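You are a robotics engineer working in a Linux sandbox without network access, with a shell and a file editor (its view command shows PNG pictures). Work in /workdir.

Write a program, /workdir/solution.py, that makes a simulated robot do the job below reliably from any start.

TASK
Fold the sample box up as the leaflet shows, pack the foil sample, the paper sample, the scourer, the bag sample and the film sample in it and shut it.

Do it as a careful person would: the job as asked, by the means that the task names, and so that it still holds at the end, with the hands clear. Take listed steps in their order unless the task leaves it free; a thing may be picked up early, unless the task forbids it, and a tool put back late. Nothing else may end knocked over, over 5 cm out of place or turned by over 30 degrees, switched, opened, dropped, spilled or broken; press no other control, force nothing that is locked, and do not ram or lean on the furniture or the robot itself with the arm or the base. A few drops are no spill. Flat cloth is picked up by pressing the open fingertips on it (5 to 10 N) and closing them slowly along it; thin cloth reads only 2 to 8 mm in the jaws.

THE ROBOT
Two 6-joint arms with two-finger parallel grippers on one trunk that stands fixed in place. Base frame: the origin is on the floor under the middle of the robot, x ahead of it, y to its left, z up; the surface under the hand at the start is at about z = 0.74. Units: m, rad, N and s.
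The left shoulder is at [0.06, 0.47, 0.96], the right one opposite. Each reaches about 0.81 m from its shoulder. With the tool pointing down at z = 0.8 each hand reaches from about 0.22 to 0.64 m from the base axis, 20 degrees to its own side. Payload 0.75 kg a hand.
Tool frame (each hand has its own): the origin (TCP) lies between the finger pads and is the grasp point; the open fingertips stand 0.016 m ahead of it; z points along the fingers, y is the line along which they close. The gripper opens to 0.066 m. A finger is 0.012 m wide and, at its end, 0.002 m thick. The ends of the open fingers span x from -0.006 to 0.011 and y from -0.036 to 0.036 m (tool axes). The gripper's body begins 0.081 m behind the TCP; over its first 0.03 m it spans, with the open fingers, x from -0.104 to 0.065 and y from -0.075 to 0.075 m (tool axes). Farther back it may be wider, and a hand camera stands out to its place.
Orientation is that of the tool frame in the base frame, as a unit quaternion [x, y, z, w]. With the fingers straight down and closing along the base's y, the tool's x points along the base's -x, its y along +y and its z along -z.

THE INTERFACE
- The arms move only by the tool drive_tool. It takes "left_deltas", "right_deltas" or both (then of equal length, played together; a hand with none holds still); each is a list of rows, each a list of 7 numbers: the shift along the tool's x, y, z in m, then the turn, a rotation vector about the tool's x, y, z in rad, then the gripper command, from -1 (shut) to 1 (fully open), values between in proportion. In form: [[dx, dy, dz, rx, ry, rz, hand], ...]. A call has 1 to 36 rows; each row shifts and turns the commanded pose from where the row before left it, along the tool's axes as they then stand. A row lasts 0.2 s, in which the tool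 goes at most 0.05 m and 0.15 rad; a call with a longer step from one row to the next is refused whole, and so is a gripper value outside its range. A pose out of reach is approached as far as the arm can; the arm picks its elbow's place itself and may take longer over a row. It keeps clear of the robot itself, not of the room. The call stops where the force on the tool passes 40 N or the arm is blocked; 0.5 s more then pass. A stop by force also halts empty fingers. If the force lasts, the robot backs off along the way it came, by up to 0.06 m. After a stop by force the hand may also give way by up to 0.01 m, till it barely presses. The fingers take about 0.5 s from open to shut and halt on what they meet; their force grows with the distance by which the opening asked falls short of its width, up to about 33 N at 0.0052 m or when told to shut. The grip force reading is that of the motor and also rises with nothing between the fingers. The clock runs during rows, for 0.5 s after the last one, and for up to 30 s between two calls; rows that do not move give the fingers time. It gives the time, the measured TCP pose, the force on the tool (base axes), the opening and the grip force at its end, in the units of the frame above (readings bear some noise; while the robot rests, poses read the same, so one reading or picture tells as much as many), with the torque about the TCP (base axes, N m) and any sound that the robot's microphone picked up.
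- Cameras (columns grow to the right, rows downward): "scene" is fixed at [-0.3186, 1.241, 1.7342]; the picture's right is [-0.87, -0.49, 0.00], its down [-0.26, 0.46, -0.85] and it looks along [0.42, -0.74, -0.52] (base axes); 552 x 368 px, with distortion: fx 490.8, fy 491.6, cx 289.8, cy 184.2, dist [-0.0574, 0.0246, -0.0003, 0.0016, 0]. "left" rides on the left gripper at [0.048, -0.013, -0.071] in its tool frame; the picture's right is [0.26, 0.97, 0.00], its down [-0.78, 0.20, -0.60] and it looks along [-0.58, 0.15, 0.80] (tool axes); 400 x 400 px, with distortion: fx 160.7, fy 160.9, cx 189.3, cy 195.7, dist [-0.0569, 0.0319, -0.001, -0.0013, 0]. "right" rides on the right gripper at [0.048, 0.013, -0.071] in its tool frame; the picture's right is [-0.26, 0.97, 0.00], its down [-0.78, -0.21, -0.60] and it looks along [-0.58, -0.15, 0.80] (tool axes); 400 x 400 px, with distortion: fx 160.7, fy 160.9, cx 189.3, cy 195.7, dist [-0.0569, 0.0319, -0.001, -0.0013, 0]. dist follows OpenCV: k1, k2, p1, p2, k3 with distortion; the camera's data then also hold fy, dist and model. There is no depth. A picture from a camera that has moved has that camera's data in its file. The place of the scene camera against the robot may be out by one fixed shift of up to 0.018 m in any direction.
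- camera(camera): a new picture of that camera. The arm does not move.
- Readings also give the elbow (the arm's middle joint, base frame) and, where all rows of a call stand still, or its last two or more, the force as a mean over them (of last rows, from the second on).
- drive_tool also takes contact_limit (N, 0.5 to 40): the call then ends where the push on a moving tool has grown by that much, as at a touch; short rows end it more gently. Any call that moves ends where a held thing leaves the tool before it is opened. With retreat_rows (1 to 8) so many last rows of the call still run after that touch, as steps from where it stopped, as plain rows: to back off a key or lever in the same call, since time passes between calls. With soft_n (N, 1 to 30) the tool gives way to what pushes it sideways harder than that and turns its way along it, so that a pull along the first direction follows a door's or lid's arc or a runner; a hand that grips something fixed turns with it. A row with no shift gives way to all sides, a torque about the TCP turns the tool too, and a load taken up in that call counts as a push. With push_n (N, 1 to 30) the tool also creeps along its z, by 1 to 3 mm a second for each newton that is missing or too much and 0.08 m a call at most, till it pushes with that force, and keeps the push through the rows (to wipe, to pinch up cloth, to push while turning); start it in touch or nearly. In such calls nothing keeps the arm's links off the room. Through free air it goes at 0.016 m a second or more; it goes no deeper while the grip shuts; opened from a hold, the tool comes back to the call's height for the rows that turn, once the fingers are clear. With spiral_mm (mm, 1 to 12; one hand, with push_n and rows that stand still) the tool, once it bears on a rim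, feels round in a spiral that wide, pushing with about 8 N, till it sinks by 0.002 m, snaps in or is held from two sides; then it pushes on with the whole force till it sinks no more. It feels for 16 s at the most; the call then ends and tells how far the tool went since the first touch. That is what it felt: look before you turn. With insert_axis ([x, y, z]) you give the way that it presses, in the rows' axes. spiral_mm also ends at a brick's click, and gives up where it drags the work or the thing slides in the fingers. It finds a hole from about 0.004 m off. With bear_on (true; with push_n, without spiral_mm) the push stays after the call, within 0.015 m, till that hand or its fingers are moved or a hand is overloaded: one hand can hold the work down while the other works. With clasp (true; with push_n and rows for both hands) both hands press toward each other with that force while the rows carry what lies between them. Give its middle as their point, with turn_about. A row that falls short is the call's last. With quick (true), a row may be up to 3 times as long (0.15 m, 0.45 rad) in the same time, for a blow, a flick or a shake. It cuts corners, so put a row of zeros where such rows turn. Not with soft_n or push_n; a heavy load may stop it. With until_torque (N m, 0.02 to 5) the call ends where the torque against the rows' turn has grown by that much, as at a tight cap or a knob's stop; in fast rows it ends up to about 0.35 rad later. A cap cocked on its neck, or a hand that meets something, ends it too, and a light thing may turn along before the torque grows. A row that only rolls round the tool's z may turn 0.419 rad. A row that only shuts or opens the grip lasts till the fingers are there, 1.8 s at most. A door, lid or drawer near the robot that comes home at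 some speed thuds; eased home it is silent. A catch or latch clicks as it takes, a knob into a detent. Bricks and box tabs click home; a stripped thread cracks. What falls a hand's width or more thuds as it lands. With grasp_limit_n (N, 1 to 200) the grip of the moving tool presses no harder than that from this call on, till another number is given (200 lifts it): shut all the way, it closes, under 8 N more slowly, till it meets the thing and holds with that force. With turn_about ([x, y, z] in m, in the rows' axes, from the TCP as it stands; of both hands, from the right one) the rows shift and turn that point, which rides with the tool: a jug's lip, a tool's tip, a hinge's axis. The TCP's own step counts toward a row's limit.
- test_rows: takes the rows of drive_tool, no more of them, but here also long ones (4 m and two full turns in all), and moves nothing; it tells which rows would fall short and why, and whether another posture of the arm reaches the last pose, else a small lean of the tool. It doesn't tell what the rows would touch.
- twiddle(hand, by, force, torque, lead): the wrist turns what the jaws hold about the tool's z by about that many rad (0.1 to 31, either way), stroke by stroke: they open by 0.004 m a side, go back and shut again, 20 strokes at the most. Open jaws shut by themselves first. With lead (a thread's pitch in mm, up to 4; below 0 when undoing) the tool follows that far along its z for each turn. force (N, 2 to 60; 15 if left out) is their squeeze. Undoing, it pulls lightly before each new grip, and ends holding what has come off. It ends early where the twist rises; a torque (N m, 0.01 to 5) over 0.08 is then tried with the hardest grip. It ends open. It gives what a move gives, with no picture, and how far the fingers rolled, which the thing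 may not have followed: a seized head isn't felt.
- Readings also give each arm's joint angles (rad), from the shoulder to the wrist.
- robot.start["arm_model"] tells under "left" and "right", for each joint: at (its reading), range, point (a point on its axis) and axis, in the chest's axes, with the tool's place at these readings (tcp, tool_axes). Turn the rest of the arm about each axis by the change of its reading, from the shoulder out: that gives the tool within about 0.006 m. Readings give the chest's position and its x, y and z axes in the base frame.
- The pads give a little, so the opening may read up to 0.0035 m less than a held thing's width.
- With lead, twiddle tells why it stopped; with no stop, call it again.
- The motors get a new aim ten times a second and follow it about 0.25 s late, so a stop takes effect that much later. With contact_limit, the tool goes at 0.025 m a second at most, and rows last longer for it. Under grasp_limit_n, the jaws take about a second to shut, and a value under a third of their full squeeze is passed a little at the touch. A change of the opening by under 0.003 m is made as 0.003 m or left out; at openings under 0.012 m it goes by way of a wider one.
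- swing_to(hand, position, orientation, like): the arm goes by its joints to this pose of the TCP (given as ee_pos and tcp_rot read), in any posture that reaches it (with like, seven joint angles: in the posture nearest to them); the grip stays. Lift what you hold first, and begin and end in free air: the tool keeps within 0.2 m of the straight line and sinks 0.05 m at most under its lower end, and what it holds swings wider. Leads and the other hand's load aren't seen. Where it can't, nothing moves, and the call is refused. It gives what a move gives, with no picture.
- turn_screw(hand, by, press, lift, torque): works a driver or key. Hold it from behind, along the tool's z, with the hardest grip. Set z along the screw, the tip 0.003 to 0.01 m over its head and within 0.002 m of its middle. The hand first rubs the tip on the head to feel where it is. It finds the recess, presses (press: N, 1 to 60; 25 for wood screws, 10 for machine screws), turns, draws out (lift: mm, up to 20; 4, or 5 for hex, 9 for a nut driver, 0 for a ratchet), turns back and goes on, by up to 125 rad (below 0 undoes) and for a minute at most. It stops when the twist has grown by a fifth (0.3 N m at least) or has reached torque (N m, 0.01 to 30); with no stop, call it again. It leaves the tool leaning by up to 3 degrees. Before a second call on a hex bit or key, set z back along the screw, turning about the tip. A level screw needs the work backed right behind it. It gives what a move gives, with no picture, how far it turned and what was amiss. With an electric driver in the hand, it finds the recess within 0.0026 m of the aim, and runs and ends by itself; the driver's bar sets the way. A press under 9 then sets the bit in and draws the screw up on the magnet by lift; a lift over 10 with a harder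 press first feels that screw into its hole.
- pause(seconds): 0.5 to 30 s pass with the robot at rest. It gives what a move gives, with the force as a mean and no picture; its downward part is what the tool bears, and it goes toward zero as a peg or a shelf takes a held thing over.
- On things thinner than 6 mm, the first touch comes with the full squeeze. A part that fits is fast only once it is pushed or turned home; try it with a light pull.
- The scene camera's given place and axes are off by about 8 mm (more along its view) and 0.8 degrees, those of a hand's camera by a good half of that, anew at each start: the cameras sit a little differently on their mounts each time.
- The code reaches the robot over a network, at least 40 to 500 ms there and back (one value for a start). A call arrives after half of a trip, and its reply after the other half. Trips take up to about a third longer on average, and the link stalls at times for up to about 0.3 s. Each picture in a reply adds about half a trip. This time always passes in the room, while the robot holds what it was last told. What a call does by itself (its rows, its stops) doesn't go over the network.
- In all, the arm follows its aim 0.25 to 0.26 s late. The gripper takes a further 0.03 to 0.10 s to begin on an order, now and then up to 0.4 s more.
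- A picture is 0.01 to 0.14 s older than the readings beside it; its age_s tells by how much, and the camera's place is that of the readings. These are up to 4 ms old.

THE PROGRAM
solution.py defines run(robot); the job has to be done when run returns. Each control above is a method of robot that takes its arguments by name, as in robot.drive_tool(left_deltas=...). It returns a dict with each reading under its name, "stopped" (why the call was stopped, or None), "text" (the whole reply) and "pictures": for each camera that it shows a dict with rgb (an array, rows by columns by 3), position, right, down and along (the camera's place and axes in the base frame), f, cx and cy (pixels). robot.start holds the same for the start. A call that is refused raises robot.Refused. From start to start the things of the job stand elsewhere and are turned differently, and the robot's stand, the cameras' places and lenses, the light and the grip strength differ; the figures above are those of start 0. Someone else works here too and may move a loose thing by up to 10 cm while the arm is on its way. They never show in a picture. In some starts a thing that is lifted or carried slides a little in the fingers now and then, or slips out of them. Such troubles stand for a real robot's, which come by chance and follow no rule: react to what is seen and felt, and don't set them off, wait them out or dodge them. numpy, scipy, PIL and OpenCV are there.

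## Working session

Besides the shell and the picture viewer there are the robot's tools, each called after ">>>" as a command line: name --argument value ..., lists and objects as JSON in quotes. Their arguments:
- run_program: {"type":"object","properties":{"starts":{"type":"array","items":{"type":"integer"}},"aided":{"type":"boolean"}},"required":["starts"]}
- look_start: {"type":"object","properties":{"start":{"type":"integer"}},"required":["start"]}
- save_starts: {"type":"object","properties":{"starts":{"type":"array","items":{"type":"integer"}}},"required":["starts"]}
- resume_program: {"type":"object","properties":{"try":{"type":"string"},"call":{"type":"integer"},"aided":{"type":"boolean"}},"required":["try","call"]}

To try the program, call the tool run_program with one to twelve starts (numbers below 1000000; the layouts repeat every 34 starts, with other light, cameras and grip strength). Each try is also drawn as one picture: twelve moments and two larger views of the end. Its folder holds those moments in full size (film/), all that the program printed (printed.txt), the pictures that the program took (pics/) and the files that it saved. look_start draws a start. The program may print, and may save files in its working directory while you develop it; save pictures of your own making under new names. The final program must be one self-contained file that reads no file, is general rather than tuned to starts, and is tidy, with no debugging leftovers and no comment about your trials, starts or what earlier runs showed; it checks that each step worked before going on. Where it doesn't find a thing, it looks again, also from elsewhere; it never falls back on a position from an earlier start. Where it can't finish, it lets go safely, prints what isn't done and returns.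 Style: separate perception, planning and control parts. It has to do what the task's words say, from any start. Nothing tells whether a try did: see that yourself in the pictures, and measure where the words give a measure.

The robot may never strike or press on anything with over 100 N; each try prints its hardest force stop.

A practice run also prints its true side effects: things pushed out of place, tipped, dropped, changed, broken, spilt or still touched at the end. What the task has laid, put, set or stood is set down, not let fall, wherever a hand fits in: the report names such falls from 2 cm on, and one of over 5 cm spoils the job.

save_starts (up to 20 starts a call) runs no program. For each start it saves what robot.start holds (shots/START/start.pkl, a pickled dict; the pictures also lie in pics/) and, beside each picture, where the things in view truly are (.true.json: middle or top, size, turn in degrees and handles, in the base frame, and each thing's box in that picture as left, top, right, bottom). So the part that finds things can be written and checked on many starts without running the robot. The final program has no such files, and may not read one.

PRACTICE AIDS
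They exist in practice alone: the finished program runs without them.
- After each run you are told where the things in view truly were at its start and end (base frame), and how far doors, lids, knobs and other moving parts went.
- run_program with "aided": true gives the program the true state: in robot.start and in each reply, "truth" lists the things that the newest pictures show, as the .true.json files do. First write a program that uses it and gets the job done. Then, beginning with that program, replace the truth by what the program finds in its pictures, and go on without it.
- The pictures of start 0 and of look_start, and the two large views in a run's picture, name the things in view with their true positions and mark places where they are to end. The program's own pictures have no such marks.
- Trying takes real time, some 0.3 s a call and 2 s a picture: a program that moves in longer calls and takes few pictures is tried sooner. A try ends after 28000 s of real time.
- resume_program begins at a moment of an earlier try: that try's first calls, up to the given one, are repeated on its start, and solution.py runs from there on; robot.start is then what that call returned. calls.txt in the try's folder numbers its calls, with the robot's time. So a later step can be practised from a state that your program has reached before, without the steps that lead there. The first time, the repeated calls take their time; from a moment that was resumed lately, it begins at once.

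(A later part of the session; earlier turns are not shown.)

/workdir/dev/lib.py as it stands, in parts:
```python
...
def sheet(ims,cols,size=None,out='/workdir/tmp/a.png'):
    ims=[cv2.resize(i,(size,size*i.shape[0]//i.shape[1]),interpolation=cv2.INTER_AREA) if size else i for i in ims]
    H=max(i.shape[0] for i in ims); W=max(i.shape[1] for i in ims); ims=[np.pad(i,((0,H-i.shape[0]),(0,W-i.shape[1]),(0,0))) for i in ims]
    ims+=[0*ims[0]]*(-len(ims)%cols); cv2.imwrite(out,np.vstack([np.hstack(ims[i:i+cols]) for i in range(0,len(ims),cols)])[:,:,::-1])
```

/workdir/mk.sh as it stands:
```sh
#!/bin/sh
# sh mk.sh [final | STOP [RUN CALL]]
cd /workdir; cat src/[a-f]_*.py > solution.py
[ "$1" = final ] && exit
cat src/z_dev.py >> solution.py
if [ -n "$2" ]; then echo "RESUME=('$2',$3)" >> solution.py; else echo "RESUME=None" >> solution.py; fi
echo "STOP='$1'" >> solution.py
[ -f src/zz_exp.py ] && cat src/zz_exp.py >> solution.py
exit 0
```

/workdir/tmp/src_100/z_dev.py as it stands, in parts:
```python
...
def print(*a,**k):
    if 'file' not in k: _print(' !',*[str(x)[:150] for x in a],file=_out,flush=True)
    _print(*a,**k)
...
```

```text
truly, at the end (base frame, m): sample box middle [0.391, 0.035, 0.741], turned 180.0 degrees; foil sample middle [0.456, 0.024, 0.754], turned -91.0 degrees; sample box inside top [0.391, 0.034, 0.743], turned 180.0 degrees; paper sample middle [0.41, 0.021, 0.754], turned 90.0 degrees; sample box wall top middle [0.391, 0.121, 0.797], turned to 78.9 degrees (shut 90.0, open 0.0); sample box front wall middle [0.391, 0.124, 0.769], turned to 89.7 degrees (shut 90.0, open 0.0); sample box inner wall middle [0.391, 0.118, 0.771], turned to 101.4 degrees (shut 90.0, open 0.0); sample box back wall middle [0.39, -0.055, 0.769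], turned to 87.7 degrees (shut 90.0, open 0.0); sample box right back ear middle [0.31, -0.05, 0.769], turned to 89.6 degrees (shut 90.0, open 0.0); sample box lid middle [0.391, 0.028, 0.796], turned to 92.8 degrees (shut 90.0, open 0.0); sample box left back ear middle [0.47, -0.051, 0.769], turned to 89.6 degrees (shut 90.0, open 0.0); sample box right lid wing middle [0.286, 0.032, 0.774], turned to 89.5 degrees (shut 90.0, open 0.0); sample box right side middle [0.281, 0.036, 0.769], turned to 89.4 degrees (shut 90.0, open 0.0); sample box left lid wing middle [0.496, 0.031, 0.774], turned to 88.5 degrees (shut 90.0, open 0.0); sample box left side middle [0.5, 0.035, 0.769], turned to 89.4 degrees (shut 90.0, open 0.0)
truly, parts that move: sample box left lid wing turns from 90 (shut) to 0 (open) degrees: 0 at the start, 0 to 172 on the way, 88.5 at the end; sample box left back ear turns from 90 (shut) to 0 (open) degrees: 0 at the start, -39.4 to 172 on the way, 89.6 at the end; sample box right side turns from 90 (shut) to 0 (open) degrees: 0 at the start, 0 to 161.1 on the way, 89.4 at the end; sample box right front ear turns from 90 (shut) to 0 (open) degrees: -0 at the start, -76.6 to 172 on the way, 89.6 at the end; sample box right back ear turns from 90 (shut) to 0 (open) degrees: 0 at the start, -76.6 to 172 on the way, 89.6 at the end; sample box front wall turns from 90 (shut) to 0 (open) degrees: -0 at the start, -0.1 to 90.6 on the way, 89.7 at the end; sample box lid turns from 90 (shut) to 0 (open) degrees: -0 at the start, -1.2 to 92.8 on the way, 92.8 at the end; sample box back wall turns from 90 (shut) to 0 (open) degrees: -0 at the start, -0.2 to 90.5 on the way, 87.7 at the end
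The box is folded, packed and shut.

start 230: the program ran to its end; ended at 1182 s after 700 calls; force stops 0; side effects: none; picture: runs/100_start230/film.png
truly, at the start (base frame, m): sample box middle [0.401, 0.017, 0.741], turned 179.0 degrees; foil sample middle [0.348, 0.321, 0.751], turned 83.0 degrees; sample box inside top [0.401, 0.015, 0.743], turned 179.0 degrees; paper sample middle [0.668, 0.304, 0.751], turned -119.0 degrees; scourer middle [0.388, -0.504, 0.751], turned -60.0 degrees; bag sample middle [0.411, -0.381, 0.753], turned -13.0 degrees; film sample middle [0.58, -0.369, 0.753], turned 24.0 degrees; sample box lid middle [0.396, -0.212, 0.741], turned to 0.0 degrees (shut 90.0, open 0.0); sample box back wall middle [0.399, -0.1, 0.741], turned to -0.0 degrees (shut 90.0, open 0.0); sample box right lid wing middle [0.27, -0.212, 0.741], turned to 0.0 degrees (shut 90.0, open 0.0); sample box front wall middle [0.403, 0.133, 0.741], turned to -0.0 degrees (shut 90.0, open 0.0); sample box right side middle [0.264, 0.019, 0.741], turned to 0.0 degrees (shut 90.0, open 0.0); sample box right front ear middle [0.267, 0.135, 0.741], turned to -0.0 degrees (shut 90.0, open 0.0); sample box lid flap middle [0.394, -0.319, 0.741], turned to 0.0 degrees (shut 90.0, open 0.0); sample box wall top middle [0.404, 0.164, 0.741], turned to -0.0 degrees (shut 90.0, open 0.0); sample box right back ear middle [0.262, -0.096, 0.741], turned to 0.0 degrees (shut 90.0, open 0.0)
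truly, at the end (base frame, m): sample box middle [0.395, 0.029, 0.741], turned 180.0 degrees; foil sample middle [0.457, 0.016, 0.754], turned 89.0 degrees; sample box inside top [0.395, 0.027, 0.743], turned 180.0 degrees; paper sample middle [0.412, 0.015, 0.754], turned -90.0 degrees; sample box wall top middle [0.396, 0.114, 0.797], turned to 78.1 degrees (shut 90.0, open 0.0); sample box front wall middle [0.396, 0.118, 0.769], turned to 89.7 degrees (shut 90.0, open 0.0); sample box inner wall middle [0.396, 0.111, 0.771], turned to 102.2 degrees (shut 90.0, open 0.0); sample box lid flap middle [0.396, 0.108, 0.772], turned to 87.9 degrees (shut 90.0, open 0.0); sample box back wall middle [0.394, -0.061, 0.769], turned to 89.6 degrees (shut 90.0, open 0.0); sample box right back ear middle [0.314, -0.057, 0.769], turned to 89.6 degrees (shut 90.0, open 0.0); sample box lid middle [0.395, 0.023, 0.796], turned to 91.0 degrees (shut 90.0, open 0.0); sample box left back ear middle [0.474, -0.058, 0.769], turned to 89.6 degrees (shut 90.0, open 0.0); sample box right lid wing middle [0.29, 0.027, 0.774], turned to 89.5 degrees (shut 90.0, open 0.0); sample box right side middle [0.286, 0.029, 0.769], turned to 89.3 degrees (shut 90.0, open 0.0); sample box left side middle [0.504, 0.028, 0.769], turned to 89.3 degrees (shut 90.0, open 0.0)
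truly, parts that move: sample box lid turns from 90 (shut) to 0 (open) degrees: 0 at the start, -1.3 to 91 on the way, 91 at the end; sample box back wall turns from 90 (shut) to 0 (open) degrees: -0 at the start, -0.5 to 90.5 on the way, 89.6 at the end; sample box right lid wing turns from 90 (shut) to 0 (open) degrees: 0 at the start, 0 to 172 on the way, 89.5 at the end; sample box front wall turns from 90 (shut) to 0 (open) degrees: -0 at the start, -0.1 to 90.5 on the way, 89.7 at the end; sample box right side turns from 90 (shut) to 0 (open) degrees: 0 at the start, 0 to 160.1 on the way, 89.3 at the end; sample box right front ear turns from 90 (shut) to 0 (open) degrees: -0 at the start, -73.5 to 172 on the way, 89.6 at the end; sample box lid flap turns from 90 (shut) to 0 (open) degrees: 0 at the start, 0 to 110.4 on the way, 87.9 at the end; sample box wall top turns from 90 (shut) to 0 (open) degrees: -0 at the start, -0 to 80.1 on the way, 78.1 at the end
The box is folded, packed and shut.

start 232: the program ran to its end; ended at 1183 s after 742 calls; force stops 0; side effects: none; picture: runs/100_start232/film.png
truly, at the start (base frame, m): sample box middle [0.464, 0.006, 0.741], turned -174.0 degrees; foil sample middle [0.378, 0.435, 0.751], turned -142.0 degrees; sample box inside top [0.464, 0.004, 0.743], turned -174.0 degrees; paper sample middle [0.643, 0.258, 0.751], turned -123.0 degrees; scourer middle [0.389, -0.558, 0.751], turned 47.0 degrees; bag sample middle [0.336, -0.359, 0.753], turned -26.0 degrees; film sample middle [0.513, -0.401, 0.753], turned 9.0 degrees; sample box right lid wing middle [0.362, -0.238, 0.741], turned to 0.0 degrees (shut 90.0, open 0.0); sample box right back ear middle [0.34, -0.123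, 0.741], turned to 0.0 degrees (shut 90.0, open 0.0); sample box lid middle [0.487, -0.221, 0.741], turned to 0.0 degrees (shut 90.0, open 0.0); sample box back wall middle [0.476, -0.11, 0.741], turned to -0.0 degrees (shut 90.0, open 0.0); sample box right front ear middle [0.316, 0.106, 0.741], turned to -0.0 degrees (shut 90.0, open 0.0); sample box right side middle [0.328, -0.008, 0.741], turned to 0.0 degrees (shut 90.0, open 0.0); sample box front wall middle [0.452, 0.122, 0.741], turned to -0.0 degrees (shut 90.0, open 0.0); sample box wall top middle [0.449, 0.153, 0.741], turned to -0.0 degrees (shut 90.0, open 0.0); sample box lid flap middle [0.498, -0.328, 0.741], turned to 0.0 degrees (shut 90.0, open 0.0)
truly, at the end (base frame, m): sample box middle [0.389, 0.032, 0.741], turned 180.0 degrees; foil sample middle [0.454, 0.021, 0.754], turned -91.0 degrees; sample box inside top [0.389, 0.03, 0.743], turned 180.0 degrees; paper sample middle [0.408, 0.02, 0.754], turned -91.0 degrees; sample box wall top middle [0.389, 0.118, 0.797], turned to 79.8 degrees (shut 90.0, open 0.0); sample box front wall middle [0.389, 0.121, 0.769], turned to 89.6 degrees (shut 90.0, open 0.0); sample box inner wall middle [0.389, 0.115, 0.771], turned to 100.6 degrees (shut 90.0, open 0.0); sample box lid flap middle [0.389, 0.11, 0.771], turned to 85.6 degrees (shut 90.0, open 0.0); sample box back wall middle [0.388, -0.058, 0.769], turned to 87.8 degrees (shut 90.0, open 0.0); sample box right back ear middle [0.308, -0.053, 0.769], turned to 89.7 degrees (shut 90.0, open 0.0); sample box lid middle [0.389, 0.025, 0.795], turned to 92.9 degrees (shut 90.0, open 0.0); sample box left back ear middle [0.468, -0.054, 0.769], turned to 89.7 degrees (shut 90.0, open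 0.0); sample box right lid wing middle [0.284, 0.029, 0.774], turned to 90.0 degrees (shut 90.0, open 0.0); sample box right side middle [0.279, 0.033, 0.769], turned to 89.4 degrees (shut 90.0, open 0.0); sample box left lid wing middle [0.494, 0.027, 0.774], turned to 88.9 degrees (shut 90.0, open 0.0); sample box left side middle [0.498, 0.031, 0.769], turned to 89.4 degrees (shut 90.0, open 0.0)
truly, parts that move: sample box right lid wing turns from 90 (shut) to 0 (open) degrees: 0 at the start, 0 to 169.7 on the way, 90 at the end; sample box right back ear turns from 90 (shut) to 0 (open) degrees: 0 at the start, -72.9 to 172 on the way, 89.7 at the end; sample box lid turns from 90 (shut) to 0 (open) degrees: 0 at the start, -1.3 to 92.9 on the way, 92.9 at the end; sample box back wall turns from 90 (shut) to 0 (open) degrees: -0 at the start, -0.1 to 90.5 on the way, 87.8 at the end; sample box right front ear turns from 90 (shut) to 0 (open) degrees: -0 at the start, -72.9 to 172 on the way, 89.6 at the end; sample box right side turns from 90 (shut) to 0 (open) degrees: 0 at the start, 0 to 160.1 on the way, 89.4 at the end; sample box front wall turns from 90 (shut) to 0 (open) degrees: -0 at the start, -0.1 to 90.5 on the way, 89.6 at the end; sample box wall top turns from 90 (shut) to 0 (open) degrees: -0 at the start, -0 to 82.2 on the way, 79.8 at the end
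Backing off: the paper sample has slipped out
The box is folded, packed and shut.

start 235: the program ran to its end; ended at 1108 s after 703 calls; force stops 0; side effects: none; picture: runs/100_start235/film.png
truly, at the start (base frame, m): sample box middle [0.391, 0.066, 0.741], turned -166.0 degrees; foil sample middle [0.386, 0.408, 0.751], turned 75.0 degrees; sample box inside top [0.391, 0.065, 0.743], turned -166.0 degrees; paper sample middle [0.607, 0.36, 0.751], turned -158.0 degrees; scourer middle [0.576, -0.427, 0.751], turned -3.0 degrees; bag sample middle [0.317, -0.397, 0.753], turned -2.0 degrees; film sample middle [0.656, -0.329, 0.753], turned 14.0 degrees; sample box right lid wing middle [0.325, -0.189, 0.741], turned to 0.0 degrees (shut 90.0, open 0.0); sample box lid middle [0.446, -0.155, 0.741], turned to 0.0 degrees (shut 90.0, open 0.0); sample box lid flap middle [0.472, -0.259, 0.741], turned to 0.0 degrees (shut 90.0, open 0.0); sample box right back ear middle [0.286, -0.079, 0.741], turned to 0.0 degrees (shut 90.0, open 0.0); sample box back wall middle [0.419, -0.047, 0.741], turned to -0.0 degrees (shut 90.0, open 0.0); sample box right side middle [0.258, 0.033, 0.741], turned to 0.0 degrees (shut 90.0, open 0.0); sample box right front ear middle [0.23, 0.145, 0.741], turned to -0.0 degrees (shut 90.0, open 0.0); sample box front wall middle [0.362, 0.18, 0.741], turned to -0.0 degrees (shut 90.0, open 0.0); sample box left lid wing middle [0.569, -0.128, 0.741], turned to 0.0 degrees (shut 90.0, open 0.0)
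truly, at the end (base frame, m): sample box middle [0.394, 0.029, 0.741], turned -180.0 degrees; foil sample middle [0.458, 0.016, 0.754], turned 90.0 degrees; sample box inside top [0.394, 0.027, 0.743], turned -180.0 degrees; paper sample middle [0.411, 0.02, 0.754], turned 90.0 degrees; scourer middle [0.434, 0.008, 0.776], turned 89.0 degrees; film sample middle [0.33, 0.017, 0.756], turned 90.0 degrees; sample box wall top middle [0.394, 0.114, 0.797], turned to 80.3 degrees (shut 90.0, open 0.0); sample box front wall middle [0.394, 0.118, 0.769], turned to 89.6 degrees (shut 90.0, open 0.0); sample box lid flap middle [0.394, 0.107, 0.771], turned to 87.0 degrees (shut 90.0, open 0.0); sample box back wall middle [0.395, -0.061, 0.769], turned to 89.0 degrees (shut 90.0, open 0.0); sample box right back ear middle [0.315, -0.058, 0.769], turned to 89.5 degrees (shut 90.0, open 0.0); sample box lid middle [0.395, 0.023, 0.795], turned to 91.7 degrees (shut 90.0, open 0.0); sample box left back ear middle [0.475, -0.057, 0.769], turned to 89.5 degrees (shut 90.0, open 0.0); sample box right lid wing middle [0.29, 0.025, 0.774], turned to 89.9 degrees (shut 90.0, open 0.0); sample box right side middle [0.285, 0.028, 0.769], turned to 89.3 degrees (shut 90.0, open 0.0); sample box left lid wing middle [0.499, 0.026, 0.774], turned to 89.3 degrees (shut 90.0, open 0.0)
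truly, parts that move: sample box right lid wing turns from 90 (shut) to 0 (open) degrees: 0 at the start, 0 to 171.7 on the way, 89.9 at the end; sample box lid turns from 90 (shut) to 0 (open) degrees: 0 at the start, -1.4 to 91.7 on the way, 91.7 at the end; sample box lid flap turns from 90 (shut) to 0 (open) degrees: 0 at the start, 0 to 110.6 on the way, 87 at the end; sample box right back ear turns from 90 (shut) to 0 (open) degrees: 0 at the start, -71.6 to 172 on the way, 89.5 at the end; sample box back wall turns from 90 (shut) to 0 (open) degrees: -0 at the start, -0.1 to 90.5 on the way, 89 at the end; sample box right side turns from 90 (shut) to 0 (open) degrees: 0 at the start, 0 to 159.9 on the way, 89.3 at the end; sample box right front ear turns from 90 (shut) to 0 (open) degrees: -0 at the start, -71.7 to 172 on the way, 89.6 at the end; sample box front wall turns from 90 (shut) to 0 (open) degrees: -0 at the start, -0.1 to 90.5 on the way, 89.6 at the end
Backing off: right hand out of reach, approached as far as the arm can: row 4 (row 4: the arm would meet the robot's body; short by 0.005 m and 0.0 rad)
The box is folded, packed and shut.
```

```bash
cd /workdir && cat > dev/sheet.py <<'E'
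"""python3 dev/sheet.py RUNPREFIX: the last open view, the last view and the final scene of each try"""
from PIL import Image, ImageDraw
import glob,re,sys
runs=sorted(glob.glob(f'/workdir/runs/{sys.argv[1]}_*'))
for part in range(0,len(runs),6):
    W=Image.new('RGB',(2*(2*330+330),3*330))
    for i,d in enumerate(runs[part:part+6]):
        fs=sorted(glob.glob(d+'/pics/*_right.png'),key=lambda f:int(re.findall(r'(\d+)_\w+\.png',f)[0]))
        a=Image.open(fs[-3]).convert('RGB').crop((60,0,320,260)).resize((330,330),Image.LANCZOS)
        b=Image.open(fs[-1]).convert('RGB').crop((60,0,320,260)).resize((330,330),Image.LANCZOS)
        c=Image.open(sorted(glob.glob(d+'/film/*.png'))[-1]).convert('RGB'); w,h=c.size
        c=c.crop(((w-h)//2,0,(w+h)//2,h)).resize((330,330),Image.LANCZOS)
        x,y=990*(i%2),330*(i//2)
        for k,m in enumerate((a,b,c)): W.paste(m,(x+330*k,y))
        ImageDraw.Draw(W).text((x+4,y+4),d.split('_')[-1],fill='yellow',font_size=20)
    W.save(f'/workdir/tmp/m{part//6}.png')
E
python3 dev/sheet.py 100; ls runs/100_start213; grep -n -i "stop\|reach" runs/100_start213/calls.txt | head; head -5 runs/100_start213/calls.txt
```

```text
calls.txt
film
film.png
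pics
printed.txt
solution.py
1 1.4 s swing_to
2 2.3 s swing_to
3 2.4 s camera
4 4.7 s swing_to
5 4.8 s camera
```

View /workdir/tmp/m0.png

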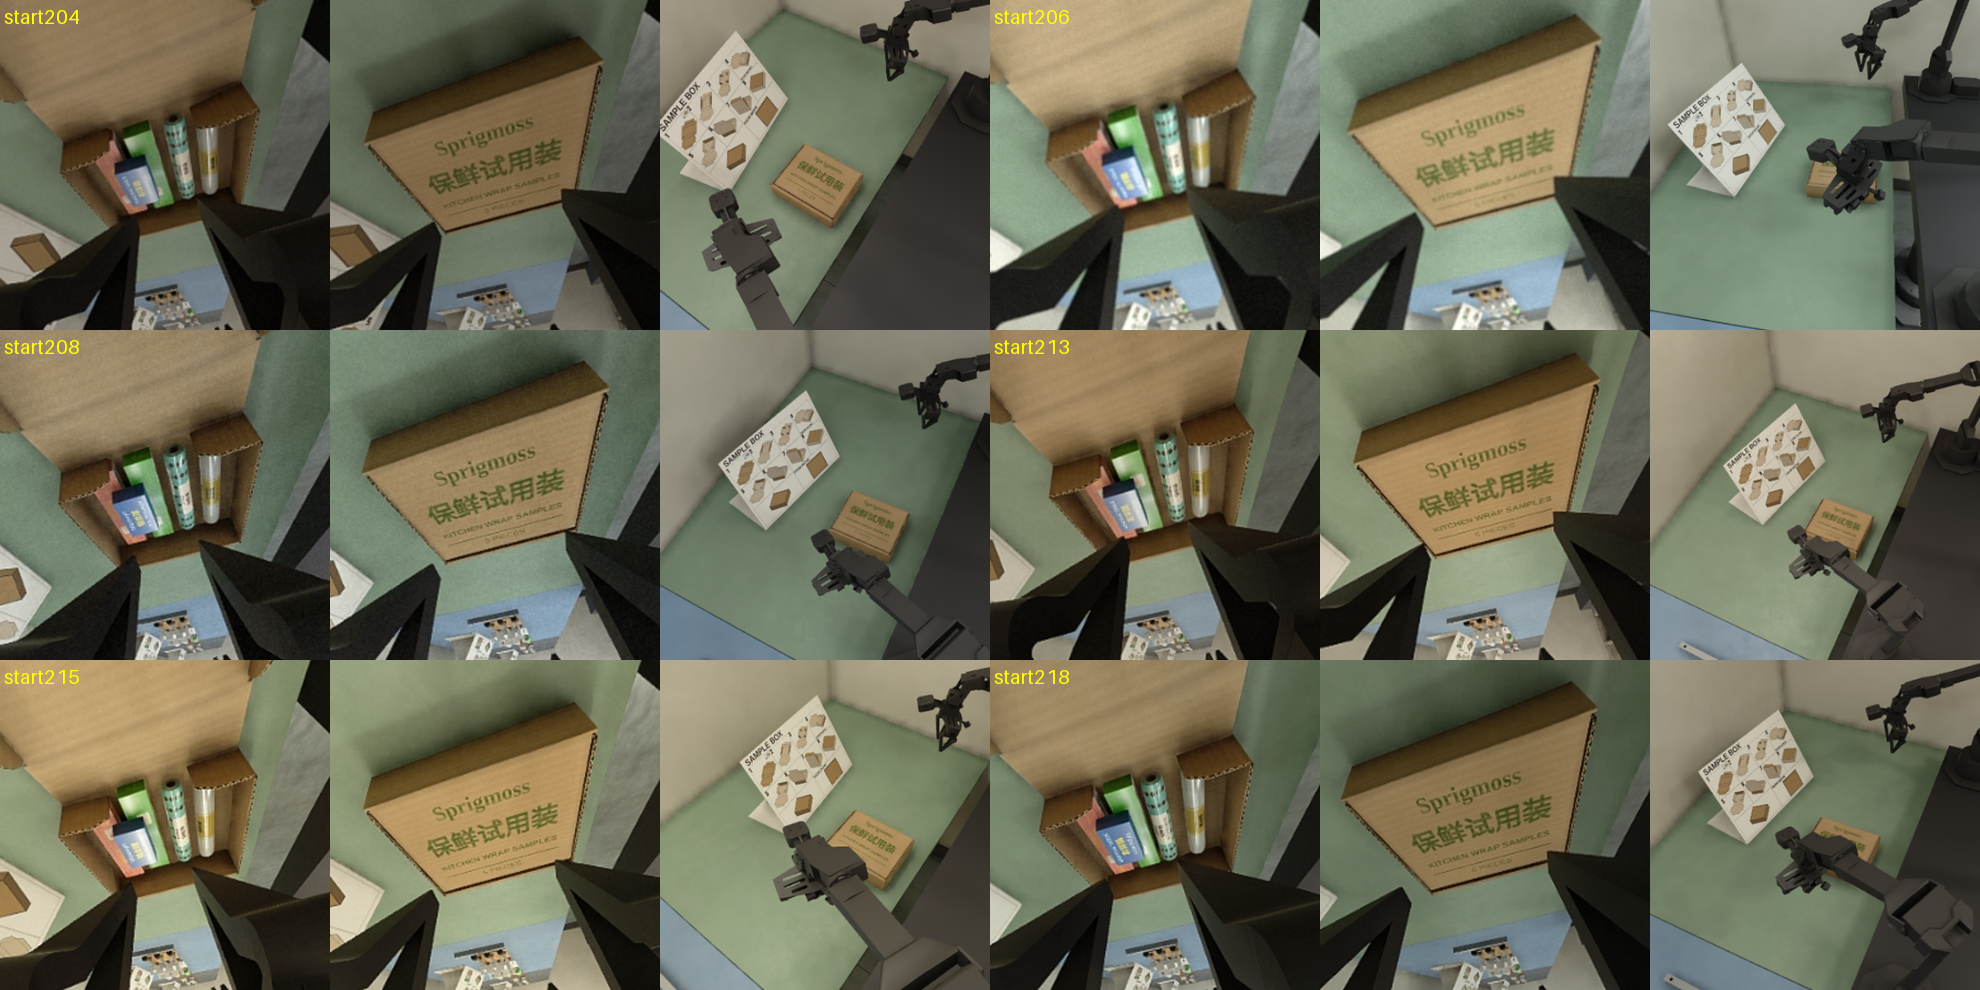

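View /workdir/tmp/m1.png

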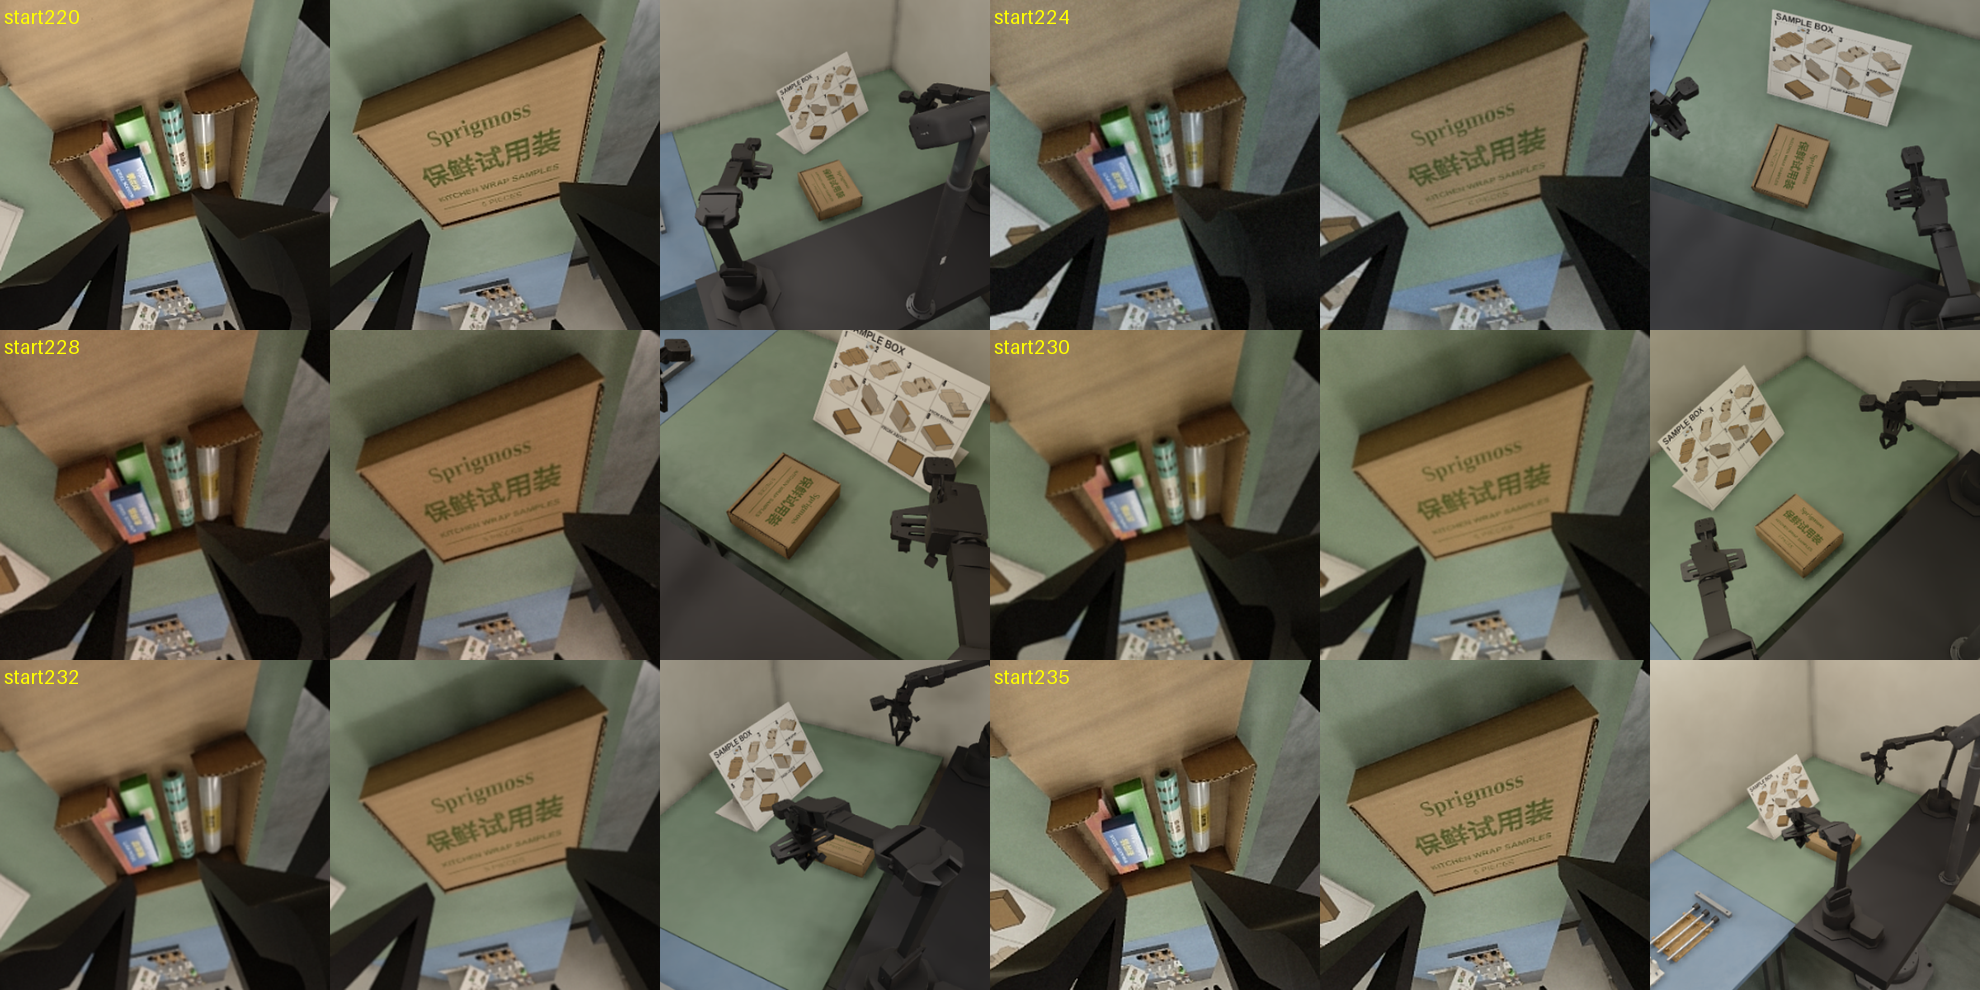

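```bash
cd /workdir && cat src/z_dev.py; cut -d' ' -f4- runs/100_start213/calls.txt | sort | uniq -c; python3 - <<'E'
for r in ('213','235'):
    L=[l.split() for l in open(f'/workdir/runs/100_start{r}/calls.txt')]
    s=''.join({'swing_to':'S','camera':'c','drive_tool':'.'}[l[3]] for l in L)
    for k in range(0,len(s),100): print(r,k+1,s[k:k+100])
E
```

```text
# ---------------- dev hooks
import pickle, traceback, sys, io
_out=open('out.txt','w'); _T={}; _log=[]; _n=[0]; _looks=[]; _job=[None]
def P(*a): print(*a,file=_out,flush=True)
_NAMES={n:n.replace('far','left').replace('near','right').replace('wing','lid wing').replace('flap','lid flap') for n in PANELS}
def _note(r):
    for t in r.get('truth',None) or []: _T[t['name'].replace('sample box ','')]={**t,'n':_n[0]}
_call=Link.call
def _logged(self,control,**k):
    _n[0]+=1
    r,problem=_call(self,control,**k); _note(r)
    _log.append((_n[0],control,k,{a:b for a,b in r.items() if a not in('pictures','truth')},dict(_T)))
    if r.get('stopped') or 'out of reach' in r['text']: P('  #%d STOP'%_n[0],(r['stopped'] or [l for l in r['text'].split('\n') if 'out of reach' in l][0])[:130])
    for l in r['text'].split('\n'):
        if l.startswith('heard'): P('  #%d'%_n[0],l)
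    return r,problem
Link.call=_logged
_photo=Arm.photograph
def _photograph(self,table_hue=None):
    v,q=_photo(self,table_hue); v.tag=len(_looks)
    _looks.append(dict(n=_n[0],hand=self.hand,picture=self.link.readings['pictures'][self.hand],camera=v.camera,hue=v.table_hue,q=q,tool=self.true_pose(q),gap=self.gap,truth=dict(_T),box=(_job[0].box.place,_job[0].box.angles),step=_job[0].step,lying={k.name:p for k,p in _job[0].lying.items()}))
    return v,q
Arm.photograph=_photograph
def _ab(n): return ''.join(w[0] for w in n.split())+('d' if n=='lid' else '')
def _true_place():
    b=_T.get('sample box'); return None if b is None else np.array([b['centre'][0]*1000,b['centre'][1]*1000,wrap(b['yaw']+180)])
_update=Job.update_box
def _update_box(self,views,loose):
    before=self.box
    for v in views: _looks[v.tag].update(loose=loose,group=views[0].tag)
    try: _update(self,views,loose)
    finally:
        b=self.box; tp=_true_place(); tr=lambda n:_T.get(_NAMES[n],{}).get('now')
        names=[n for n in PANELS if n in loose or (tr(n) is not None and abs(tr(n)-b.angles[n])>4.5 and _T[_NAMES[n]]['n']>_n[0]-4)]
        P('  #%d t%.0f'%(_n[0],self.left.link.readings['time']),np.round(b.place,1).tolist(),'' if tp is None else 'e(%.0f %.0f %.1f)'%tuple(b.place-tp),'a%.2f'%box_agreement(views,b),' '.join('%s%s=%.0f%s'%('' if n in loose else '~',_ab(n),b.angles[n],'' if tr(n) is None else '/%.0f'%tr(n)) for n in names))
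Job.update_box=_update_box
def _wrap_move(name):
    f=globals()[name]
    def g(*a,**k):
        r=f(*a,**k); P('  #%d %s'%(_n[0],name),*[x for x in a if isinstance(x,str)],*[x.name for x in a if isinstance(x,Kind)],'' if r is None else r,*(['g%.1f'%a[0].gap] if name=='pick_up' else [])); return r
    globals()[name]=g
for _name in ('pick_up','latch_front_wall'): _wrap_move(_name)
_print=print
def print(*a,**k):
    if 'file' not in k: _print(' !',*[str(x)[:150] for x in a],file=_out,flush=True)
    _print(*a,**k)
class _Pk(pickle.Pickler):
    def persistent_id(s,o):
        if isinstance(o,type) and globals().get(o.__name__) is o and o.__module__==Job.__module__: return o.__name__
        if o is _job[0].left.link.robot: return 'robot'
        if isinstance(o,Kind): return KINDS.index(o)
def _save(job,k):
    r=job.left.link.readings; keep=r.pop('pictures',None)
    with open('state_%d.pkl'%_n[0],'wb') as f: _Pk(f).dump((job,k,_n[0],_T))
    r['pictures']=keep
def _load(f,robot):
    class U(pickle.Unpickler):
        def persistent_load(s,p): return robot if p=='robot' else KINDS[p] if isinstance(p,int) else globals()[p]
    return U(open(f,'rb')).load()
def run(robot):
    if RESUME:
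        job,first,_n[0],T=_load('/workdir/runs/%s/state_%d.pkl'%RESUME,robot); _T.update(T)
    else: job,first=Job(robot),0
    _job[0]=job; _note(robot.start)
    try:
        for k,(name,step) in list(enumerate(job.steps()))[first:]:
            if STOP and STOP in name: break
            job.step=name; P('%d #%d t%.0f %s'%(k,_n[0],job.left.link.readings['time'],name)); step(); _save(job,k+1)
            if k==0: P('  cal',np.round(job.box.place,1),'' if _true_place() is None else np.round(job.box.place-_true_place(),1),*[np.degrees(a.errors[:6]).round(1) for a in job.arms.values()])
            if k==1: P('  ',*['%s%s'%(n[:2],np.round(p-([*np.array(_T[n]['centre'][:2])*1000,_T[n]['yaw']] if n in _T else 0)).astype(int)) for n,p in ((k.name,p) for k,p in job.lying.items())])
    except Trouble as e:
        P('FAILED',e)
        if type(robot).__name__=='Mock': raise
        job.left.link.call('camera',camera='scene')
    except Exception:
        if type(robot).__name__=='Mock': raise
        P(traceback.format_exc()[-900:])
    finally:
        P('end #%d t%.0f'%(_n[0],job.left.link.readings['time']),' '.join('%s=%.0f'%(_ab(n),_T[m]['now']) for n,m in _NAMES.items() if m in _T and 'now' in _T[m]))
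        pickle.dump(_log,open('log.pkl','wb')); pickle.dump(_looks,open('looks.pkl','wb'))
    161 camera
    506 drive_tool
    219 swing_to
213 1 SScScScScScScScScScScSScScScScScScScScScScScScScSScScS.c.c..............c.c.c..............cS.c.c...
213 101 ...........cScScSS.....SScScS.............ScScSS..S..........ScScScScS.......ScScS.........ScSc..SS.
213 201 .ScScS.......ScScS.......ScScS..ScScSS....SScScS............ScScSS..S.......ScScScScS.......ScScS...
213 301 ..ScSc..SS..ScScS.......ScScS.....ScScS..S............ScScSS..S....ScScS.....ScScS.............SSScS
213 401 cSScScSScScSS....SScScSS..S.............SSScScSScScSScScSS....SScScSS..S.............SSScScSScScS..S
213 501 ..............S..............SScScScScS.......ScScSS.............ScScS............ScScS............S
213 601 cScSS..S......ScSc.......ScScS.....ScScS..S..S.........ScScS..ScScS.......ScSc.c.c..............c.c.
213 701 c..............SScScSScScS.c.c.c......SScScSScScS.c.c..............c.c.c.c..............cS.c.c......
213 801 ........c.c.c.c..............c.c.c..............cScScSS....S....................SScScS
235 1 SScScScScScScScScScScSScScScScScScScScScScScScScSScScScScSS......SScScS...........ScScSS..S.........
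235 101 ..ScScScScS.......ScScS.....ScSc..SS..ScScS.......ScScS.....ScScS..ScScSS....SScScSS....SScScS......
235 201 ......ScScSS..S.......ScScScScS.......ScScS.....ScSc..SS..ScScS.......ScScS.....ScScS..S............
235 301 ScScSS..S....ScScS.....ScScS............S.............SScScScScS.......ScScSS..........ScScS........
235 401 ...ScScS..........ScScS...........ScScSS..S......SSScScSScScSScScS.......ScScS..S.......ScSc.......S
235 501 cScS.....ScScS..S..S.........ScScS..ScScS.......ScSc.c.c..............c.c.c.c..............cS.c.c...
235 601 ...........cScScScScScScSc.c.c..............c.c.c.c..............cScScSS....S....................SSc
235 701 ScS
```

```bash
cd /workdir && cp solution.py tmp/solution_100.py && sh mk.sh 'raise the back wall' && tail -2 solution.py; cat dev/tr.py dev/o.sh
```

```text
RESUME=None
STOP='raise the back wall'
"""python3 dev/tr.py RUN A B HANDS(l|r|lr) part,part"""
exec(open('/workdir/dev/lk.py').read())
import io,contextlib
AB={''.join(w[0] for w in n.split())+('d' if n=='lid' else ''):n for n in PANELS if n!='floor'}; AB['fw']='front wall'; AB['fwi']='far wing'; AB['nwi']='near wing'
f=io.StringIO()
with contextlib.redirect_stdout(f): trace(sys.argv[1],int(sys.argv[2]),int(sys.argv[3]),[h for h in HANDS if h[0] in sys.argv[4]],[AB[p] for p in sys.argv[5].split(',')] if len(sys.argv)>5 else ())
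last=None
for l in f.getvalue().split('\n'):
    if ' dr ' in l:
        l=re.sub(r' dr t\d+','',l).replace('g66/0',''); b=re.search(r'\[.*?\]',l).group(0)
        print((l.replace(b,'') if b==last else l)[:130]); last=b
# sh dev/o.sh N [FROMSTEP]: compact out.txt of the last N runs, one line a step
for d in $(ls -d /workdir/runs/* | tail -${1:-1}); do echo "== $(basename $d)"; python3 - $d ${2:-3} <<'P'
import sys,re
out=[]; on=False
for l in open(sys.argv[1]+'/out.txt').read().split('\n'):
    m=re.match(r'(\d+) #(\d+) t(\d+) (.*)',l)
    if m:
        on=int(m[1])>=int(sys.argv[2]); name=m[4]
        if on: out.append('%s#%s'%(m[1],m[2]))
    elif l.startswith(('FAILED','end','Trace')): out.append(l[:150]); on=True
    elif on and l.strip():
        l=re.sub(r' \(the readings are.*|; the commanded pose.*| e\(.*?\)| t\d+| a(0\.9[3-9]|1.00)','',l.strip())
        l=re.sub(r'\[(.*?)\]',lambda m:'[%s]'%' '.join('%.0f'%float(x) for x in m[1].split(',')) if 'place' in name or 'roll' in name or 'shut' in name else '',l) if l.startswith('#') and 'STOP' not in l else l
        if l.startswith('!'): l=l[:50]
        out[-1]+=' |'+re.sub(' +',' ',l)[:110]
print('\n'.join(out))
P
done
```

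>>> run_program --starts '[213,235]' --aided true

```text
start 213: the program ran to its end; ended at 723 s after 513 calls; force stops 0; side effects: trial box back is still touched; picture: runs/101_start213/film.png
truly, at the start (base frame, m): sample box middle [0.411, 0.014, 0.741], turned 150.0 degrees; foil sample middle [0.361, 0.324, 0.751], turned 128.0 degrees; sample box inside top [0.41, 0.012, 0.743], turned 150.0 degrees; paper sample middle [0.702, 0.248, 0.751], turned -119.0 degrees; scourer middle [0.424, -0.505, 0.751], turned -111.0 degrees; bag sample middle [0.341, -0.37, 0.753], turned 3.0 degrees; film sample middle [0.523, -0.39, 0.753], turned 21.0 degrees; sample box left lid wing middle [0.404, -0.25, 0.741], turned to 0.0 degrees (shut 90.0, open 0.0); sample box lid middle [0.297, -0.184, 0.741], turned to -0.0 degrees (shut 90.0, open 0.0); sample box left back ear middle [0.472, -0.154, 0.741], turned to 0.0 degrees (shut 90.0, open 0.0); sample box back wall middle [0.353, -0.087, 0.741], turned to -0.0 degrees (shut 90.0, open 0.0); sample box lid flap middle [0.243, -0.277, 0.741], turned to 0.0 degrees (shut 90.0, open 0.0); sample box right side middle [0.293, 0.082, 0.741], turned to 0.0 degrees (shut 90.0, open 0.0); sample box right lid wing middle [0.186, -0.124, 0.741], turned to 0.0 degrees (shut 90.0, open 0.0); sample box right back ear middle [0.235, -0.018, 0.741], turned to 0.0 degrees (shut 90.0, open 0.0); sample box right front ear middle [0.351, 0.182, 0.741], turned to -0.0 degrees (shut 90.0, open 0.0)
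truly, at the end (base frame, m): sample box middle [0.424, 0.037, 0.741], turned 176.0 degrees; foil sample middle [0.42, 0.347, 0.751], turned 120.0 degrees; sample box inside top [0.424, 0.036, 0.743], turned 176.0 degrees; paper sample middle [0.702, 0.248, 0.751], turned -119.0 degrees; scourer middle [0.424, -0.505, 0.751], turned -111.0 degrees; bag sample middle [0.363, -0.433, 0.753], turned 29.0 degrees; film sample middle [0.529, -0.466, 0.753], turned 107.0 degrees; sample box back wall middle [0.416, -0.079, 0.741], turned to -0.0 degrees (shut 90.0, open 0.0); sample box left back ear middle [0.498, -0.053, 0.769], turned to 91.1 degrees (shut 90.0, open 0.0); sample box right back ear middle [0.338, -0.043, 0.769], turned to 90.6 degrees (shut 90.0, open 0.0); sample box lid middle [0.409, -0.191, 0.742], turned to 0.2 degrees (shut 90.0, open 0.0); sample box left side middle [0.533, 0.03, 0.769], turned to 89.2 degrees (shut 90.0, open 0.0); sample box left lid wing middle [0.514, -0.201, 0.763], turned to 88.5 degrees (shut 90.0, open 0.0); sample box right lid wing middle [0.305, -0.187, 0.763], turned to 91.3 degrees (shut 90.0, open 0.0); sample box right side middle [0.315, 0.044, 0.769], turned to 89.2 degrees (shut 90.0, open 0.0); sample box inner wall middle [0.429, 0.119, 0.77], turned to 96.5 degrees (shut 90.0, open 0.0)
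truly, parts that move: sample box left lid wing turns from 90 (shut) to 0 (open) degrees: 0 at the start, 0 to 172 on the way, 88.5 at the end; sample box lid turns from 90 (shut) to 0 (open) degrees: -0 at the start, -0 to 2.1 on the way, 0.2 at the end; sample box left back ear turns from 90 (shut) to 0 (open) degrees: 0 at the start, -72.2 to 172 on the way, 91.1 at the end; sample box back wall turns from 90 (shut) to 0 (open) degrees: -0 at the start, -0.1 to 0.4 on the way, -0 at the end; sample box lid flap turns from 90 (shut) to 0 (open) degrees: 0 at the start, 0 to 110.6 on the way, 54.4 at the end; sample box right side turns from 90 (shut) to 0 (open) degrees: 0 at the start, 0 to 159.7 on the way, 89.2 at the end; sample box right lid wing turns from 90 (shut) to 0 (open) degrees: 0 at the start, 0 to 172 on the way, 91.3 at the end; sample box right back ear turns from 90 (shut) to 0 (open) degrees: 0 at the start, -73.5 to 172 on the way, 90.6 at the end

start 235: the program ran to its end; ended at 745 s after 490 calls; force stops 0; side effects: trial box back is still touched; picture: runs/101_start235/film.png
truly, at the start (base frame, m): sample box middle [0.391, 0.066, 0.741], turned -166.0 degrees; foil sample middle [0.386, 0.408, 0.751], turned 75.0 degrees; sample box inside top [0.391, 0.065, 0.743], turned -166.0 degrees; paper sample middle [0.607, 0.36, 0.751], turned -158.0 degrees; scourer middle [0.576, -0.427, 0.751], turned -3.0 degrees; bag sample middle [0.317, -0.397, 0.753], turned -2.0 degrees; film sample middle [0.656, -0.329, 0.753], turned 14.0 degrees; sample box right lid wing middle [0.325, -0.189, 0.741], turned to 0.0 degrees (shut 90.0, open 0.0); sample box lid middle [0.446, -0.155, 0.741], turned to 0.0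 degrees (shut 90.0, open 0.0); sample box lid flap middle [0.472, -0.259, 0.741], turned to 0.0 degrees (shut 90.0, open 0.0); sample box right back ear middle [0.286, -0.079, 0.741], turned to 0.0 degrees (shut 90.0, open 0.0); sample box back wall middle [0.419, -0.047, 0.741], turned to -0.0 degrees (shut 90.0, open 0.0); sample box right side middle [0.258, 0.033, 0.741], turned to 0.0 degrees (shut 90.0, open 0.0); sample box right front ear middle [0.23, 0.145, 0.741], turned to -0.0 degrees (shut 90.0, open 0.0); sample box front wall middle [0.362, 0.18, 0.741], turned to -0.0 degrees (shut 90.0, open 0.0); sample box left lid wing middle [0.569, -0.128, 0.741], turned to 0.0 degrees (shut 90.0, open 0.0)
truly, at the end (base frame, m): sample box middle [0.417, 0.025, 0.741], turned 174.0 degrees; foil sample middle [0.386, 0.408, 0.751], turned 75.0 degrees; sample box inside top [0.417, 0.023, 0.743], turned 174.0 degrees; paper sample middle [0.607, 0.36, 0.751], turned -158.0 degrees; scourer middle [0.576, -0.427, 0.751], turned -3.0 degrees; bag sample middle [0.317, -0.397, 0.753], turned -2.0 degrees; film sample middle [0.656, -0.329, 0.753], turned 14.0 degrees; sample box back wall middle [0.405, -0.092, 0.741], turned to -0.0 degrees (shut 90.0, open 0.0); sample box left back ear middle [0.488, -0.069, 0.77], turned to 91.1 degrees (shut 90.0, open 0.0); sample box right back ear middle [0.329, -0.051, 0.77], turned to 92.9 degrees (shut 90.0, open 0.0); sample box lid middle [0.393, -0.202, 0.742], turned to 0.2 degrees (shut 90.0, open 0.0); sample box left lid wing middle [0.497, -0.217, 0.763], turned to 89.3 degrees (shut 90.0, open 0.0); sample box left side middle [0.526, 0.013, 0.769], turned to 89.0 degrees (shut 90.0, open 0.0); sample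 box right lid wing middle [0.29, -0.195, 0.763], turned to 92.6 degrees (shut 90.0, open 0.0); sample box right side middle [0.308, 0.036, 0.769], turned to 89.0 degrees (shut 90.0, open 0.0); sample box inner wall middle [0.426, 0.106, 0.77], turned to 93.8 degrees (shut 90.0, open 0.0)
truly, parts that move: sample box right lid wing turns from 90 (shut) to 0 (open) degrees: 0 at the start, 0 to 172 on the way, 92.6 at the end; sample box lid turns from 90 (shut) to 0 (open) degrees: 0 at the start, -0.1 to 1.4 on the way, 0.2 at the end; sample box lid flap turns from 90 (shut) to 0 (open) degrees: 0 at the start, 0 to 106.9 on the way, 52.9 at the end; sample box right back ear turns from 90 (shut) to 0 (open) degrees: 0 at the start, -75.5 to 172 on the way, 92.9 at the end; sample box back wall turns from 90 (shut) to 0 (open) degrees: -0 at the start, -0.1 to 0.3 on the way, -0 at the end; sample box right side turns from 90 (shut) to 0 (open) degrees: 0 at the start, 0 to 160.8 on the way, 89 at the end; sample box right front ear turns from 90 (shut) to 0 (open) degrees: -0 at the start, -75.6 to 172 on the way, 89.6 at the end; sample box front wall turns from 90 (shut) to 0 (open) degrees: -0 at the start, -0.1 to 90.6 on the way, 89.5 at the end
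```

```bash
cd /workdir && sh dev/o.sh 2 9; python3 dev/fmax.py 101 30; grep -n "^10 \|^11 " runs/101_start213/out.txt; sed -n '/^def trace/,/^def /p' dev/lk.py; cat dev/fmax.py
```

```text
== 101_start213
9#328 |#348 iw=13/13 |#361 iw=61/58 |#371 fw=23/22 iw=59/58
10#371 |#380 STOP stopped in row 3 (left hand): the held thing left the tool |#383 STOP stopped in row 3 (left hand): the held thing left the tool |#397 heard: click, click |#403 latch_front_wall |#408 [421 12 -3] fw=85/90 ~wt=90/85
11#408 |#412 [421 12 -3] ~wt=90/85 |#424 [421 31 -3] ~wt=90/83 ~iw=90/96
12#424 |#442 ~wt=90/83 nw=17/17 |#459 ~wt=90/83 fw=19/20 |#476 ~wt=90/83 ~iw=90/96 f=21/18 |#492 ~iw=90/96 nw=92/91 |#503 ~iw=90/96 fw=88/88 |#513 ~iw=90/96 f=56/54
end #513 t723 fw=90 wt=83 iw=96 bw=-0 ld=0 f=54 fs=89 ffe=90 fbe=91 fw=88 ns=89 nfe=90 nbe=91 nw=91
== 101_start235
9#279 |#299 iw=14/14 |#312 iw=58/56 |#322 fw=21/20 iw=57/56
10#322 |#329 [413 12 -5] |#340 [416 29 -3] |#353 STOP stopped in row 3 (left hand): the held thing left the tool |#356 STOP stopped in row 3 (left hand): the held thing left the tool |#370 heard: click, click |#376 latch_front_wall |#381 [418 18 -3] fw=84/90 ~wt=90/85
11#381 |#385 [418 18 -3] ~wt=90/85
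12#385 |#403 ~wt=90/85 nw=18/19 |#419 ~wt=90/85 fw=8/6 |#436 ~wt=90/85 fw=20/20 |#453 ~wt=90/85 f=22/18 |#469 nw=93/93 |#480 fw=88/89 |#490 f=55/53
end #490 t745 fw=90 wt=85 iw=94 bw=-0 ld=0 f=53 fs=89 ffe=90 fbe=91 fw=89 ns=89 nfe=90 nbe=93 nw=93
(4, 'l') 213#117:34 213#118:32 235#71:33 235#75:34 235#76:32
(5, 'r') 235#146:31
(7, 'l') 235#195:31 235#196:32
(9, 'l') 235#293:37 235#307:33
(10, 'l') 235#359:33
(10, 'r') 213#397:33 235#369:34 235#370:37 235#373:33 235#374:32
39:10 #371 t512 roll the inner wall over and latch it
45:11 #408 t565 place the box for its lid
def trace(r,a,b,hands=HANDS,parts=(),off=None):
    job=state(r); G=log(r); L=looks(r)
    off=gauge(r) if off is None else off
    for n,c,k,rep,T in G:
        if a<=n<=b and 'time' in rep:
            box=tbox(dict(truth=T),off); s=''
            for h in hands:
                q=np.delete(np.array(rep[h+'_joint angles']),2); p=apply(inverse(box.pose)@job.arms[h].true_pose(q),[4,0,16])
                s+=' %s(%.0f %.0f %.0f)g%.0f/%.0f F(%.0f %.0f %.0f)'%(h[0],*p,rep[h+'_finger_gap']*1000,rep[h+'_grasp_force'],*rep[h+'_ft_force'])
            print(n,c[:2],'t%.0f'%rep['time'],'[%.0f %.0f %.1f]'%tuple(box.place),s,*['%.0f'%box.angles[p] for p in parts],rep['stopped'] or '')
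def gauge(r):
"""python3 dev/fmax.py RUNPREFIX [limit]: calls that end with a high force, by step"""
exec(open('/workdir/dev/lk.py').read())
lim=float(sys.argv[2]) if len(sys.argv)>2 else 32
rows={}
for d in sorted(glob.glob('/workdir/runs/%s*'%sys.argv[1])):
    steps=[(int(m[2]),int(m[1])) for m in re.finditer(r'^(\d+) #(\d+) t',open(d+'/out.txt').read(),re.M)]
    for n,c,k,rep,T in pickle.load(open(d+'/log.pkl','rb')):
        if 'time' not in rep or c=='camera': continue
        first,step=max(s for s in steps if s[0]<n)
        for h in HANDS:
            F=np.array(rep[h+'_ft_force'])
            if np.linalg.norm(F)>lim: rows.setdefault((step,h[0]),[]).append('%s#%d:%.0f'%(d.split('start')[-1],n,np.linalg.norm(F)))
for k in sorted(rows): print(k,*rows[k])
```

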